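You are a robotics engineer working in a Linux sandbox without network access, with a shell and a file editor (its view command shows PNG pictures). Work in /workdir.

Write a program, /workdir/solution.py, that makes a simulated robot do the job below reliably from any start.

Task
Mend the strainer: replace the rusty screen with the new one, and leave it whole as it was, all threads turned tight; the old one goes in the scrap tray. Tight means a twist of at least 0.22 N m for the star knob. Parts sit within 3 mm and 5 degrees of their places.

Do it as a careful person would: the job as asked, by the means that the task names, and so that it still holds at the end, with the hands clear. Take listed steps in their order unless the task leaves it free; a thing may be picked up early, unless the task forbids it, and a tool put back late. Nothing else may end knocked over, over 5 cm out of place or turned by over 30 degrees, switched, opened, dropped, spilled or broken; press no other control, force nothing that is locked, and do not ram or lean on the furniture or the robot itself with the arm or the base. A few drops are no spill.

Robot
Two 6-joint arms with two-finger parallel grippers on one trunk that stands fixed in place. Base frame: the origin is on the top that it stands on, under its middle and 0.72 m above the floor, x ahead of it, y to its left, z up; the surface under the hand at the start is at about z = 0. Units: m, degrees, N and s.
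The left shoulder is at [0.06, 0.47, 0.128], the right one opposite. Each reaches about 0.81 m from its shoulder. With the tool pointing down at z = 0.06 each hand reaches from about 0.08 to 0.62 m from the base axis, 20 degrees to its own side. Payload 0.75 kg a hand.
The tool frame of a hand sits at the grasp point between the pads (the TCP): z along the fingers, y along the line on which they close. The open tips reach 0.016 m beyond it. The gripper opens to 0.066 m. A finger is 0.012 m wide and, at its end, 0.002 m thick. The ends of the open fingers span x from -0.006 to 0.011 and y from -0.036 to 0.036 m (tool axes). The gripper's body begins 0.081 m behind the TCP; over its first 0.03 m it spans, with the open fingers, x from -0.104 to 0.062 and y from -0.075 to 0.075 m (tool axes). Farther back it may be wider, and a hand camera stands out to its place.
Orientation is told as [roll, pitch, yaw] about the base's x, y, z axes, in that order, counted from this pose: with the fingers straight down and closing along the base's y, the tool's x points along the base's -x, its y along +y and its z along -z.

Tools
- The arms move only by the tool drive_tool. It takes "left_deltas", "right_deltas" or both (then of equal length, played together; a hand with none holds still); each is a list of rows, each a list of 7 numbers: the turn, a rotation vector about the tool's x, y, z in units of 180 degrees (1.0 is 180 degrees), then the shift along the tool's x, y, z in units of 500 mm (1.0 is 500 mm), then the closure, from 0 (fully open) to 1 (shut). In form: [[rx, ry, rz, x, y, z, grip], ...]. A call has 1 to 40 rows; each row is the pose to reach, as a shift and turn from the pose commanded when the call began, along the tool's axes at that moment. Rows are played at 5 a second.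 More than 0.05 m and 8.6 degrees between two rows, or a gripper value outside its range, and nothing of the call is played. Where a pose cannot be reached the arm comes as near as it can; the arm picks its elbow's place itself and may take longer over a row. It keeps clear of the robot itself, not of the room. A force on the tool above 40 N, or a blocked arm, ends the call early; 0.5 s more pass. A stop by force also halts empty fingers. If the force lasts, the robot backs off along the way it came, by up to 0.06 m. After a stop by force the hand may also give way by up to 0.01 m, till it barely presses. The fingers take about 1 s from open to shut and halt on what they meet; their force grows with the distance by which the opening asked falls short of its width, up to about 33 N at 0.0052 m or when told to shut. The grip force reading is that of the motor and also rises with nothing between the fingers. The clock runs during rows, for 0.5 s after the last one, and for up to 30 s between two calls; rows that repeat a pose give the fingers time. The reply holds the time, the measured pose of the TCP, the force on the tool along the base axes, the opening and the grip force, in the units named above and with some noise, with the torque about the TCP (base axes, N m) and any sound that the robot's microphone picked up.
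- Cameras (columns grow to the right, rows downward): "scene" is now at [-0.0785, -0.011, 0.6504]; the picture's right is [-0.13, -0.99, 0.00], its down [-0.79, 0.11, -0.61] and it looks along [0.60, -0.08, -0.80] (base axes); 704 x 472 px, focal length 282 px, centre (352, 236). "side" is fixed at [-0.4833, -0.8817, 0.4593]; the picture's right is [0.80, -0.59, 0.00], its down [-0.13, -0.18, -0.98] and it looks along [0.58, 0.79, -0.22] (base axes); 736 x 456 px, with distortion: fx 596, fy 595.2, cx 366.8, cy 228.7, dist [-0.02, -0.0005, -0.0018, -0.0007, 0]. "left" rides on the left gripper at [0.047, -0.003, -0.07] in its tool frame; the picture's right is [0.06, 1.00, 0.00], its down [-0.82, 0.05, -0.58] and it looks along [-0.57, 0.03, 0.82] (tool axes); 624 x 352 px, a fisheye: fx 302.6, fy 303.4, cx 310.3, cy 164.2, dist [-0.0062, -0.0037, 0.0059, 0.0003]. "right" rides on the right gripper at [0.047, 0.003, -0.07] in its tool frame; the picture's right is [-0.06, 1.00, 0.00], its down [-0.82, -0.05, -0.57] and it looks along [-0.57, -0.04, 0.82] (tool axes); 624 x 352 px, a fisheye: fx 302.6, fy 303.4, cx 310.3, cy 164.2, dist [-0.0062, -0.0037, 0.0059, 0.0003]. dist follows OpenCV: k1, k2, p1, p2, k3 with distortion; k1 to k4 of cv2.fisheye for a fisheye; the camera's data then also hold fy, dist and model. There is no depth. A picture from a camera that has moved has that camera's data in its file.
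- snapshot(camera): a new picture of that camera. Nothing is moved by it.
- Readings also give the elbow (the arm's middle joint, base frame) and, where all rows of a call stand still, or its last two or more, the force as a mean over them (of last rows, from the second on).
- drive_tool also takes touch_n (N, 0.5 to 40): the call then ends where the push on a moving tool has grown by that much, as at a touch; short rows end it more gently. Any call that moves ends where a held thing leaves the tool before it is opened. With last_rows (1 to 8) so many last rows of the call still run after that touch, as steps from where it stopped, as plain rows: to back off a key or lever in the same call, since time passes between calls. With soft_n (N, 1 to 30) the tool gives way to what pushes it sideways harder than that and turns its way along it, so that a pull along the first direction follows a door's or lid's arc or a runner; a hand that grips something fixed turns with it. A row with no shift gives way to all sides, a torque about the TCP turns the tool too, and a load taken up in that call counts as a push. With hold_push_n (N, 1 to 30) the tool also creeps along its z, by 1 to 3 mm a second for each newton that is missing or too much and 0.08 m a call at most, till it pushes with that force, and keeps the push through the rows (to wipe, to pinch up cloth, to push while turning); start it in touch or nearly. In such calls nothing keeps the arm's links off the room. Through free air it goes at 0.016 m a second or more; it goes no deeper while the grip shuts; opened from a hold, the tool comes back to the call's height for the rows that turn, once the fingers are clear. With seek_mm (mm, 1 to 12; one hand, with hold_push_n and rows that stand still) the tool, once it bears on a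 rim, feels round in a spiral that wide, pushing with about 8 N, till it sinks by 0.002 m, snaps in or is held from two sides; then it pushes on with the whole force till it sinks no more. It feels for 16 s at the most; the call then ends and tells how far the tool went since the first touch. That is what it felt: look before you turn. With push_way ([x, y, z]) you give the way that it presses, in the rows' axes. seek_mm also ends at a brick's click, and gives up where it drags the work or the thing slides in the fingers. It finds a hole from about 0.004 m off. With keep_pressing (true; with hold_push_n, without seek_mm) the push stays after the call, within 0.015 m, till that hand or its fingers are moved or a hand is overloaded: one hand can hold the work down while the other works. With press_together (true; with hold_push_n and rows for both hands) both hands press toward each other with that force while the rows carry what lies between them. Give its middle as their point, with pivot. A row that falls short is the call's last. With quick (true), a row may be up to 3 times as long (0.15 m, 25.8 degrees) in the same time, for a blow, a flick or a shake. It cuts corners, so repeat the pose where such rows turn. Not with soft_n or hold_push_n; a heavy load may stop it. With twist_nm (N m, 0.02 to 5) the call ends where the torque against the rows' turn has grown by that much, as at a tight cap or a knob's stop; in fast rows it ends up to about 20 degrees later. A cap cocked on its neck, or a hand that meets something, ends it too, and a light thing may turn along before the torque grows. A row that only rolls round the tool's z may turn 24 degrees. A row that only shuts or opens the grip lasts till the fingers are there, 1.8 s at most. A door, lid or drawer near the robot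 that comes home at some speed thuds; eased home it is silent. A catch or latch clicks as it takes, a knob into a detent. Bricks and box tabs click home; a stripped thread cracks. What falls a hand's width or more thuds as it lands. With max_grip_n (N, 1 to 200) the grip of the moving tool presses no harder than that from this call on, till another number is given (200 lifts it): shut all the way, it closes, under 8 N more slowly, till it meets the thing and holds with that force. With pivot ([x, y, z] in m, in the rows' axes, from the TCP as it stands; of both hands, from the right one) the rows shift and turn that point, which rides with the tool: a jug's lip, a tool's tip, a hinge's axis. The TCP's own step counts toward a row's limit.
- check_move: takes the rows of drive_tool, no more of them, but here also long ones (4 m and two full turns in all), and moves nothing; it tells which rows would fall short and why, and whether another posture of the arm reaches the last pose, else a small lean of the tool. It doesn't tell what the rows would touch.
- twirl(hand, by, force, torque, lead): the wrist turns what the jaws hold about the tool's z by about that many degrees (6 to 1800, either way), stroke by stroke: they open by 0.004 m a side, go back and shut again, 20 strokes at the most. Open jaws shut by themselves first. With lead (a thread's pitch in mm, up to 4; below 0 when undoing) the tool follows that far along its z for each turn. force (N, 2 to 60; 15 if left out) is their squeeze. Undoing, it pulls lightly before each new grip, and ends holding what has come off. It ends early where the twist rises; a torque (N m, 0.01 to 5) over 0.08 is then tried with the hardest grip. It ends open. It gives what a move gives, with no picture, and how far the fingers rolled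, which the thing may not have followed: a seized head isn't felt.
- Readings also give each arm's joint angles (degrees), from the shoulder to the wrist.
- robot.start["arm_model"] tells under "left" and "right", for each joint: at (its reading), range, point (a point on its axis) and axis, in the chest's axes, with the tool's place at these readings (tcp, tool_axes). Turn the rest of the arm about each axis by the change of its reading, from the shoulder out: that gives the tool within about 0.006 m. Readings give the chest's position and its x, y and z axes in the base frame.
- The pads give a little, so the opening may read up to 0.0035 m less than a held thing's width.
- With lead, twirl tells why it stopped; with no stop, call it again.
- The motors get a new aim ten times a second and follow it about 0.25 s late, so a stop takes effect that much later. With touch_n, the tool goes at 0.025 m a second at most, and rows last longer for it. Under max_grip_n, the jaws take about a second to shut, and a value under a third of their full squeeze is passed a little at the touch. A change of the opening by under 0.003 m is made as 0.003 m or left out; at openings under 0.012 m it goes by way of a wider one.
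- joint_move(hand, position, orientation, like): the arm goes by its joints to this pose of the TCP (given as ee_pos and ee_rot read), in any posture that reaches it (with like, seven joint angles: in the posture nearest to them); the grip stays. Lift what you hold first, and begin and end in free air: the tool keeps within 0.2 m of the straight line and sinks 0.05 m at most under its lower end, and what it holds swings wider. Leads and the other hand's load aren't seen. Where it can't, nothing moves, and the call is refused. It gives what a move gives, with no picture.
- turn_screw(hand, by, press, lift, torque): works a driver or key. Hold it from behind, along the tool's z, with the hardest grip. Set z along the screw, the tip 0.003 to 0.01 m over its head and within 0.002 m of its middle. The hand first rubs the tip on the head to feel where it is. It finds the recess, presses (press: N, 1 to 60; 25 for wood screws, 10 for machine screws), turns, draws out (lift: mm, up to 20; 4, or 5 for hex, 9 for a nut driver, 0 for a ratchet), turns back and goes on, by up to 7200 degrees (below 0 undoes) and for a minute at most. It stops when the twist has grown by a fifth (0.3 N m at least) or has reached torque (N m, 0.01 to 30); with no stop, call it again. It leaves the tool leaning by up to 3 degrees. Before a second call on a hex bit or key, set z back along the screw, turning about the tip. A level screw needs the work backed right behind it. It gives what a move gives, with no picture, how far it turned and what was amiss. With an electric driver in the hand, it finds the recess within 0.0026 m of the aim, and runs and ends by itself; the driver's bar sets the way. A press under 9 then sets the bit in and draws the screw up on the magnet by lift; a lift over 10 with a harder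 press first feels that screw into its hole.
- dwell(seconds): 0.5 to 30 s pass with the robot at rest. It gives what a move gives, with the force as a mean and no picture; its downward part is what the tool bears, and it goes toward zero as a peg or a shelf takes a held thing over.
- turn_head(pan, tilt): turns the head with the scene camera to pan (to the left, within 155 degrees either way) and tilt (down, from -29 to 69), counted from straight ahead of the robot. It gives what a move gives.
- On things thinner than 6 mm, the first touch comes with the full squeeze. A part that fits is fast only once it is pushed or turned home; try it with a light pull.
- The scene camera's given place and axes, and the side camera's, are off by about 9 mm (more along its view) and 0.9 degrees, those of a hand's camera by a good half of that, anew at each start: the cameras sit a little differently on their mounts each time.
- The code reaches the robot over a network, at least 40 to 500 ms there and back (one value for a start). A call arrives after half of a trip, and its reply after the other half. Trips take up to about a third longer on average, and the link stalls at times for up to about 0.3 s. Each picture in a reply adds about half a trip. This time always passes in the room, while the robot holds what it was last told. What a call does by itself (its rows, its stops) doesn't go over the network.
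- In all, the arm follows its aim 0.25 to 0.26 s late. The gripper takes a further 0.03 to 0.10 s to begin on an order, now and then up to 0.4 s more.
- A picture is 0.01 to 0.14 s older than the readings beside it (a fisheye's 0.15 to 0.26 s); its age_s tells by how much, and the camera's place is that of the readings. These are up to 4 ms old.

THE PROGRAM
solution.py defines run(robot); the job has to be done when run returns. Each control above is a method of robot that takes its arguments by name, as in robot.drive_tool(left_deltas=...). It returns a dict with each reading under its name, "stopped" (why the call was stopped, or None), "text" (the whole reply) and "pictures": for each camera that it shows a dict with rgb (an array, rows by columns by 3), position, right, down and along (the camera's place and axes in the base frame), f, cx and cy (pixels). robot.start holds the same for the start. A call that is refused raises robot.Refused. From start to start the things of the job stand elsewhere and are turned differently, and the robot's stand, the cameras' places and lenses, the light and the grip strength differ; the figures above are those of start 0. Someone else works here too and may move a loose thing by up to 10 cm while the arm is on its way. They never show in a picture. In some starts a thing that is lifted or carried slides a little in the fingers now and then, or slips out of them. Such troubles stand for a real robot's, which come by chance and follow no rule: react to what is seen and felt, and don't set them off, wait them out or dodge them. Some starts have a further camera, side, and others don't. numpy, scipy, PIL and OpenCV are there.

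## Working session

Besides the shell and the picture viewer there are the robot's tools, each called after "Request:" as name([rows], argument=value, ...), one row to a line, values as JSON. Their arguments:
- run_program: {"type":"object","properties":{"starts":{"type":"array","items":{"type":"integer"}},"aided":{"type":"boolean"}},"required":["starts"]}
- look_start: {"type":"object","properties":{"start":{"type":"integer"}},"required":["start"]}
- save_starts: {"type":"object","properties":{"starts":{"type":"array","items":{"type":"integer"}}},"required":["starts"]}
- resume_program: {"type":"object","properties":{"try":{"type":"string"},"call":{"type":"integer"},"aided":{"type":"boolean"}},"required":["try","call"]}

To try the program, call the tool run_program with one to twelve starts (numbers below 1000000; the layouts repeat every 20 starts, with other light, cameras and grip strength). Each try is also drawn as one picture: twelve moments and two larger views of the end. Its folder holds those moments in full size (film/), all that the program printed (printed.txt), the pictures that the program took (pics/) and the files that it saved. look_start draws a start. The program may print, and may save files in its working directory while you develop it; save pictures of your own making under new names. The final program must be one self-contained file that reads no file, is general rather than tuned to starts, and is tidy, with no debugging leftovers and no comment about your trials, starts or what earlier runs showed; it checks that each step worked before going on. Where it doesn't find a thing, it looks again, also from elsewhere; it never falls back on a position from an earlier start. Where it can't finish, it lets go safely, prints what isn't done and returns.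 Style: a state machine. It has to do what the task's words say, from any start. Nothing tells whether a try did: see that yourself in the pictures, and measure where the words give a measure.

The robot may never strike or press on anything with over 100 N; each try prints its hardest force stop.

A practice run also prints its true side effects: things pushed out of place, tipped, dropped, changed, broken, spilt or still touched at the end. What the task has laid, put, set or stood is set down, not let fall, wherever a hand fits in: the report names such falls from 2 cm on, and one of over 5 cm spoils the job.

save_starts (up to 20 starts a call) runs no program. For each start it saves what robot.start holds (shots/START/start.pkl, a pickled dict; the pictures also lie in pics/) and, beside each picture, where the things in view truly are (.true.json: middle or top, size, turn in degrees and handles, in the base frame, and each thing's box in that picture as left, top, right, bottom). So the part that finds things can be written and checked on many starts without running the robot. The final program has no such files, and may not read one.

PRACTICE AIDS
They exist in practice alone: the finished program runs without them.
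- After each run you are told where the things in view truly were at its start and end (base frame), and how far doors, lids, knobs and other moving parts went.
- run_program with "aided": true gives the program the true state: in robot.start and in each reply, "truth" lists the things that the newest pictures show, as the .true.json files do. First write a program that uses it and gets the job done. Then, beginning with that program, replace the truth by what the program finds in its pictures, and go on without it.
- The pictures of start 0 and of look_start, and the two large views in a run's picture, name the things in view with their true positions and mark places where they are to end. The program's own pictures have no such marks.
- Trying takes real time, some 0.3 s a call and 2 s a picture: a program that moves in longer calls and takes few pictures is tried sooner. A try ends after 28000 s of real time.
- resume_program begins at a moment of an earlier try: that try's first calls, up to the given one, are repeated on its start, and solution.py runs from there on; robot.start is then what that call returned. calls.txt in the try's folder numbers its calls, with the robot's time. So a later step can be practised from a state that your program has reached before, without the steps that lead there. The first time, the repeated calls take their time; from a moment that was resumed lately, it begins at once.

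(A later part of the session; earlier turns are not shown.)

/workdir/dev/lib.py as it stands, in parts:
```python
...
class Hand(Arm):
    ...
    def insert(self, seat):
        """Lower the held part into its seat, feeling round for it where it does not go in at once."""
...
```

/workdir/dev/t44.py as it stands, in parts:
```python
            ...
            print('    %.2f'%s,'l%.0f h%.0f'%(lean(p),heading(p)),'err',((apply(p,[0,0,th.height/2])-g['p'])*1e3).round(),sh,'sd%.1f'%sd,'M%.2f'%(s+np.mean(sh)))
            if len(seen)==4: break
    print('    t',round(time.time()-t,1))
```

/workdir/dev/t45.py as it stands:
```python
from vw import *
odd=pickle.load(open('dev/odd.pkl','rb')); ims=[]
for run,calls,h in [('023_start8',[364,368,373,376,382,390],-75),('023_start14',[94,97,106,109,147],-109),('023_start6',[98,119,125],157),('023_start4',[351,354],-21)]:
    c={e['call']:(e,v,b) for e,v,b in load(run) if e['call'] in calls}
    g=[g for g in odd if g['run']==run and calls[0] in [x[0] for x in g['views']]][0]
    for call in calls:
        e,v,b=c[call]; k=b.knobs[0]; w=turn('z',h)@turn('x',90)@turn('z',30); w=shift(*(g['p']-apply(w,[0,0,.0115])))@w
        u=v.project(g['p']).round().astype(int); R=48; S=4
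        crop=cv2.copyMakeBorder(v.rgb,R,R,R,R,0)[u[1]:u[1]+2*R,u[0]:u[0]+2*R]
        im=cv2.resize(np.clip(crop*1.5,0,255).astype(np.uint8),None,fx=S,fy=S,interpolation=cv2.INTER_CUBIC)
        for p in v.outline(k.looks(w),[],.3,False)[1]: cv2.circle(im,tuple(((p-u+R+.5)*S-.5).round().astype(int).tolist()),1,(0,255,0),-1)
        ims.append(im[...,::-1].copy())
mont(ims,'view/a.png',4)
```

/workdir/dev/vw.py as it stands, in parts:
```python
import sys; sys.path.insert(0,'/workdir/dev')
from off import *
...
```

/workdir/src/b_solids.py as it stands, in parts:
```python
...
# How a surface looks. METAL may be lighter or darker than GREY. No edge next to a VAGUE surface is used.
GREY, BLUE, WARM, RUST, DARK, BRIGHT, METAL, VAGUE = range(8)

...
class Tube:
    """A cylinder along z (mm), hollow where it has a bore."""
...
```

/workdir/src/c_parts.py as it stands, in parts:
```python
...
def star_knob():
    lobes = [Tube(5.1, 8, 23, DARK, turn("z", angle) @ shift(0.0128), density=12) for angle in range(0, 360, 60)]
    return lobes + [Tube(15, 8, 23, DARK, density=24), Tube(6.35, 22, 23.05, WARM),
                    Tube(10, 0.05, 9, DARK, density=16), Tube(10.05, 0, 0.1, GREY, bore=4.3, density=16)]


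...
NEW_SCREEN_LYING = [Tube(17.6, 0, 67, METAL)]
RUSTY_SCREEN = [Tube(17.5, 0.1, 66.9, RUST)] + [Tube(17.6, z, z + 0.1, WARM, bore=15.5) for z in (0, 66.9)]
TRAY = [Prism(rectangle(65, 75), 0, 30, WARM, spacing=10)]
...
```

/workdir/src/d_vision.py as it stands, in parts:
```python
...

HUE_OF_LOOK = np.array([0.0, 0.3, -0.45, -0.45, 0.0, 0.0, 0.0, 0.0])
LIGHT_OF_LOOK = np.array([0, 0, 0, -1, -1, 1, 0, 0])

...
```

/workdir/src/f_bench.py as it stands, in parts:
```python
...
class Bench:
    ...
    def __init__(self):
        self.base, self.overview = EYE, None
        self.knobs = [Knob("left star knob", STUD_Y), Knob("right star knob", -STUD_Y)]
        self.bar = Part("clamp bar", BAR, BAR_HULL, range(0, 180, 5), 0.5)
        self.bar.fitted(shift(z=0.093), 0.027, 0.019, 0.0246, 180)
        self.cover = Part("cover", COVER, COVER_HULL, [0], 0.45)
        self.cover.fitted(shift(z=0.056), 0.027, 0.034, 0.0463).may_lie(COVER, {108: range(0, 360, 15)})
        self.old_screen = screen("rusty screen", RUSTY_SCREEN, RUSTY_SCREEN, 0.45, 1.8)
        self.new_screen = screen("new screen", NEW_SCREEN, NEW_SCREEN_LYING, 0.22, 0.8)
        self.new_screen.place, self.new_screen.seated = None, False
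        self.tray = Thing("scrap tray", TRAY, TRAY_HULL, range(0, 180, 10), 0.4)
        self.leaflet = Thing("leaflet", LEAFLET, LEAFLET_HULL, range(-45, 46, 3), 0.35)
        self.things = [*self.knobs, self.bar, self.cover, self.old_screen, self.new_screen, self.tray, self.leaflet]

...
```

View /workdir/view/a.png

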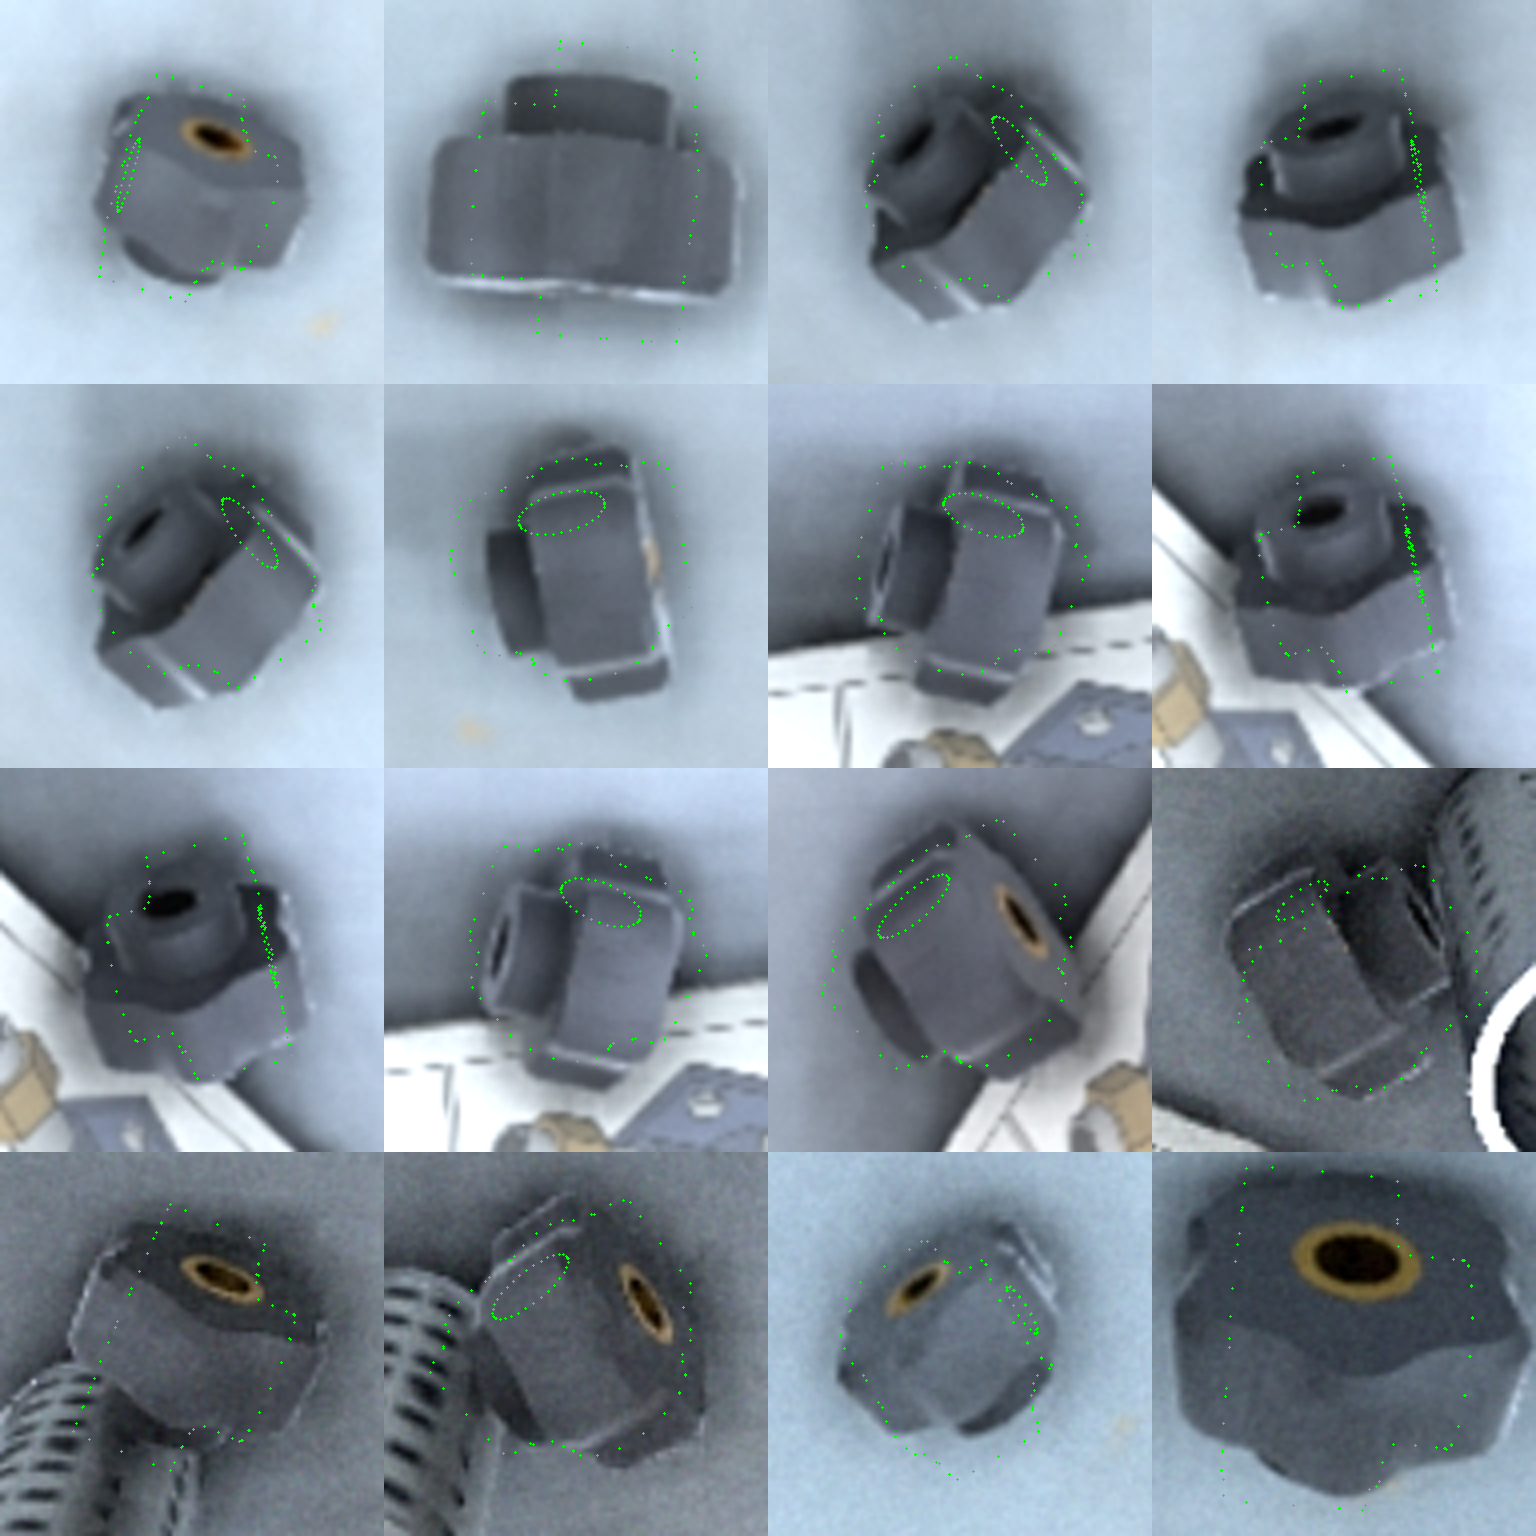

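```bash
cd /workdir; cat > /tmp/e4.py <<'EOF'
import sys; sys.path.insert(0,'/workdir/dev'); from ed import *
sub('src/b_solids.py','''GREY, BLUE, WARM, RUST, DARK, BRIGHT, METAL, VAGUE = range(8)''','''GREY, BLUE, WARM, RUST, DARK, BLACK, BRIGHT, METAL, VAGUE = range(9)''')
sub('src/d_vision.py','''HUE_OF_LOOK = np.array([0.0, 0.3, -0.45, -0.45, 0.0, 0.0, 0.0, 0.0])
LIGHT_OF_LOOK = np.array([0, 0, 0, -1, -1, 1, 0, 0])''','''HUE_OF_LOOK = np.array([0, 0.3, -0.45, -0.45, 0, 0, 0, 0, 0])
LIGHT_OF_LOOK = np.array([0, 0, 0, -1, -1, -2, 1, 0, 0])''')
sub('src/c_parts.py','''Tube(6.35, 22, 23.05, WARM),
                    Tube(10, 0.05, 9, DARK, density=16), Tube(10.05, 0, 0.1, GREY, bore=4.3, density=16)]''','''Tube(6.35, 22, 23.05, WARM, density=20),
                    Tube(10, 0.05, 9, DARK, density=16), Tube(4.1, 0, 1, BLACK, density=16)]''')
sub('src/c_parts.py','''RUSTY_SCREEN = [Tube(17.5, 0.1, 66.9, RUST)] + [Tube(17.6, z, z + 0.1, WARM, bore=15.5) for z in (0, 66.9)]''','''RUSTY_SCREEN = [Tube(17.6, 66.9, 67, WARM, bore=15.5), Tube(17.5, 0, 66.9, RUST)]
RUSTY_SCREEN_LYING = [Tube(17.5, 0, 67, RUST)]''')
sub('src/f_bench.py','RUSTY_SCREEN, RUSTY_SCREEN,','RUSTY_SCREEN, RUSTY_SCREEN_LYING,')
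EOF
python3 /tmp/e4.py; ./mk.sh dev/trace.py; sed -i "s/turn('z',h)@/turn('z',h-90)@/" dev/t45.py; python3 dev/t45.py; sed -i 's/if len(seen)==4: break/if len(seen)==3: break/; s/^    print(.    t.,.*$//' dev/t44.py; python3 dev/t44.py
```

```text
023_start14 [94, 97, 147] knob [168.   7.  16.] -19.0 90 [0, 60, -60]
    0.31 l90 h152 err [-6.  5.  0.] [0.66, 0.32, 0.51] sd0.9 M0.81
    0.31 l90 h-107 err [ 0. -0.  0.] [0.38, 0.6, 0.38] sd1.1 M0.76
    0.29 l53 h-137 err [-0.  1. -1.] [0.4, 0.43, 0.34] sd0.8 M0.68
023_start14 [106, 109, 147] knob [168.   7.  16.] -19.0 90 [60, 0, -60]
    0.33 l90 h151 err [-5.  5.  0.] [0.19, 0.61, 0.37] sd0.8 M0.72
    0.32 l90 h-105 err [-0. -1.  0.] [0.57, 0.29, 0.36] sd0.7 M0.72
    0.30 l180 h170 err [ 2. -2. -4.] [0.39, 0.34, 0.27] sd0.9 M0.63
023_start6 [98, 104, 119] knob [ 89. 104.  16.] -113.0 90 [30, -120, 179]
    0.26 l90 h155 err [-0.  1.  0.] [0.37, 0.51, 0.71] sd1.1 M0.79
    0.26 l53 h104 err [ 0.  0. -1.] [0.28, 0.16, 0.41] sd1.0 M0.55
    0.26 l90 h14 err [ 4. -3.  0.] [0.21, 0.28, 0.35] sd1.1 M0.54
023_start6 [101, 107, 125] knob [ 89. 104.  16.] -113.0 90 [0, 90, -150]
    0.33 l90 h-91 err [-0. -8.  0.] [0.31, 0.64, 0.22] sd0.7 M0.72
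    0.29 l90 h162 err [-0.  0.  0.] [0.62, 0.36, 0.55] sd1.1 M0.80
    0.24 l53 h103 err [ 1. -2. -1.] [0.34, 0.24, 0.34] sd0.9 M0.55
023_start8 [364, 373, 376] knob [107. 216.  16.] 15.0 90 [-60, 60, 90]
    0.69 l90 h-75 err [ 0. -1.  0.] [0.94, 0.59, 0.59] sd0.2 M1.40
    0.42 l180 h168 err [ 3. -1. -5.] [0.48, 0.33, 0.42] sd1.0 M0.83
    0.42 l90 h-120 err [-4. -2.  0.] [0.34, 0.6, 0.53] sd1.0 M0.91
023_start8 [368, 382, 390] knob [107. 216.  16.] 15.0 90 [106, 60, 0]
    0.47 l90 h-74 err [ 0. -1.  0.] [0.46, 0.54, 0.35] sd0.7 M0.92
    0.41 l90 h-164 err [-6. -1.  0.] [0.41, 0.55, 0.47] sd0.7 M0.89
    0.38 l53 h45 err [-1.  4. -1.] [0.32, 0.33, 0.27] sd0.5 M0.69
023_start4 [381, 384] knob [123. 137.  15.] -73.0 51 [30, 30]
    0.64 l0 h-1 err [-5. -9. -4.] [0.49, 0.56] sd0.1 M1.17
    0.59 l53 h17 err [-0. -1. -0.] [0.58, 0.48] sd0.2 M1.12
    0.54 l180 h170 err [-5. -9. -4.] [0.39, 0.33] sd0.5 M0.90
023_start4 [406, 409] knob [127. 132.  15.] -64.0 51 [30, -107]
    0.69 l53 h28 err [-0. -0. -0.] [0.53, 0.79] sd0.2 M1.35
    0.58 l0 h10 err [-3. -8. -4.] [0.5, 0.39] sd0.3 M1.03
    0.52 l180 h169 err [-2. -8. -4.] [0.4, 0.55] sd0.3 M1.00
023_start4 [439, 442] knob [127. 146.  15.] -40.0 41 [-90, -75]
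    0.51 l0 h37 err [ 2.  7. -3.] [0.58, 0.55] sd0.3 M1.08
    0.46 l180 h179 err [ 3.  7. -4.] [0.55, 0.39] sd0.4 M0.93
    0.42 l53 h-157 err [-1. -1.  0.] [0.36, 0.41] sd0.3 M0.80
022_start6 [98, 103, 302] knob [95. 98. 15.] -83.0 53 [120, 150, -102]
    0.45 l53 h138 err [-1.  0.  0.] [0.69, 0.61, 0.44] sd1.5 M1.03
    0.28 l0 h1 err [ 9.  1. -4.] [0.24, 0.45, 0.46] sd1.4 M0.66
    0.27 l90 h-61 err [ 4. -6.  1.] [0.35, 0.31, 0.19] sd2.3 M0.56
022_start8 [91, 94, 133] knob [186.  98.  15.] -88.0 46 [60, 90, -31]
    0.39 l53 h-165 err [-3. -5.  0.] [0.55, 0.38, 0.57] sd1.1 M0.89
    0.31 l90 h-122 err [-2. -7.  1.] [0.52, 0.54, 0.46] sd0.3 M0.82
    0.30 l90 h-74 err [ 5. -5.  1.] [0.57, 0.53, 0.43] sd0.9 M0.81
022_start0 [76, 79, 82] knob [159.  18.  12.] -100.0 180 [-30, 89, 21]
    0.53 l180 h170 err [-1.  1. -1.] [0.59, 0.61, 0.45] sd0.7 M1.08
    0.31 l0 h43 err [-4. -3. -1.] [0.25, 0.27, 0.25] sd0.9 M0.57
    0.29 l90 h-106 err [-7. -7.  4.] [0.5, 0.43, 0.44] sd0.8 M0.74
022_start14 [119, 124, 127] knob [85.  3. 15.] 20.0 51 [-119, -120, 156]
    0.62 l53 h112 err [-0. -1.  0.] [0.68, 0.81, 0.65] sd0.6 M1.34
    0.34 l0 h1 err [ 6. -3. -4.] [0.34, 0.44, 0.47] sd1.4 M0.76
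    0.33 l90 h61 err [5. 3. 1.] [0.39, 0.55, 0.21] sd0.9 M0.72
023_start0 [206, 211, 226] rusty screen [ 80. -79.  18.] 66.0 90 [90, 155, 155]
    0.59 l90 h155 err [-1.  1. -1.] [0.92, 0.94, 0.89] sd0.8 M1.51
    0.18 l90 h-114 err [23. 11. -1.] [0.24, 0.18, 0.29] sd1.5 M0.42
    0.16 l90 h120 err [-10. -12.  -1.] [0.08, 0.2, 0.1] sd2.1 M0.28
023_start2 [342, 350, 355] rusty screen [ 66. -12.  22.] -66.0 81 [30, 30, -154]
    0.49 l90 h-153 err [-1. -1. -5.] [0.83, 0.89, 0.44] sd1.0 M1.21
    0.22 l90 h173 err [-1. 13. -5.] [0.35, 0.31, 0.13] sd1.1 M0.48
    0.21 l90 h112 err [ 21. -10.  -5.] [0.23, 0.17, 0.24] sd1.9 M0.42
```

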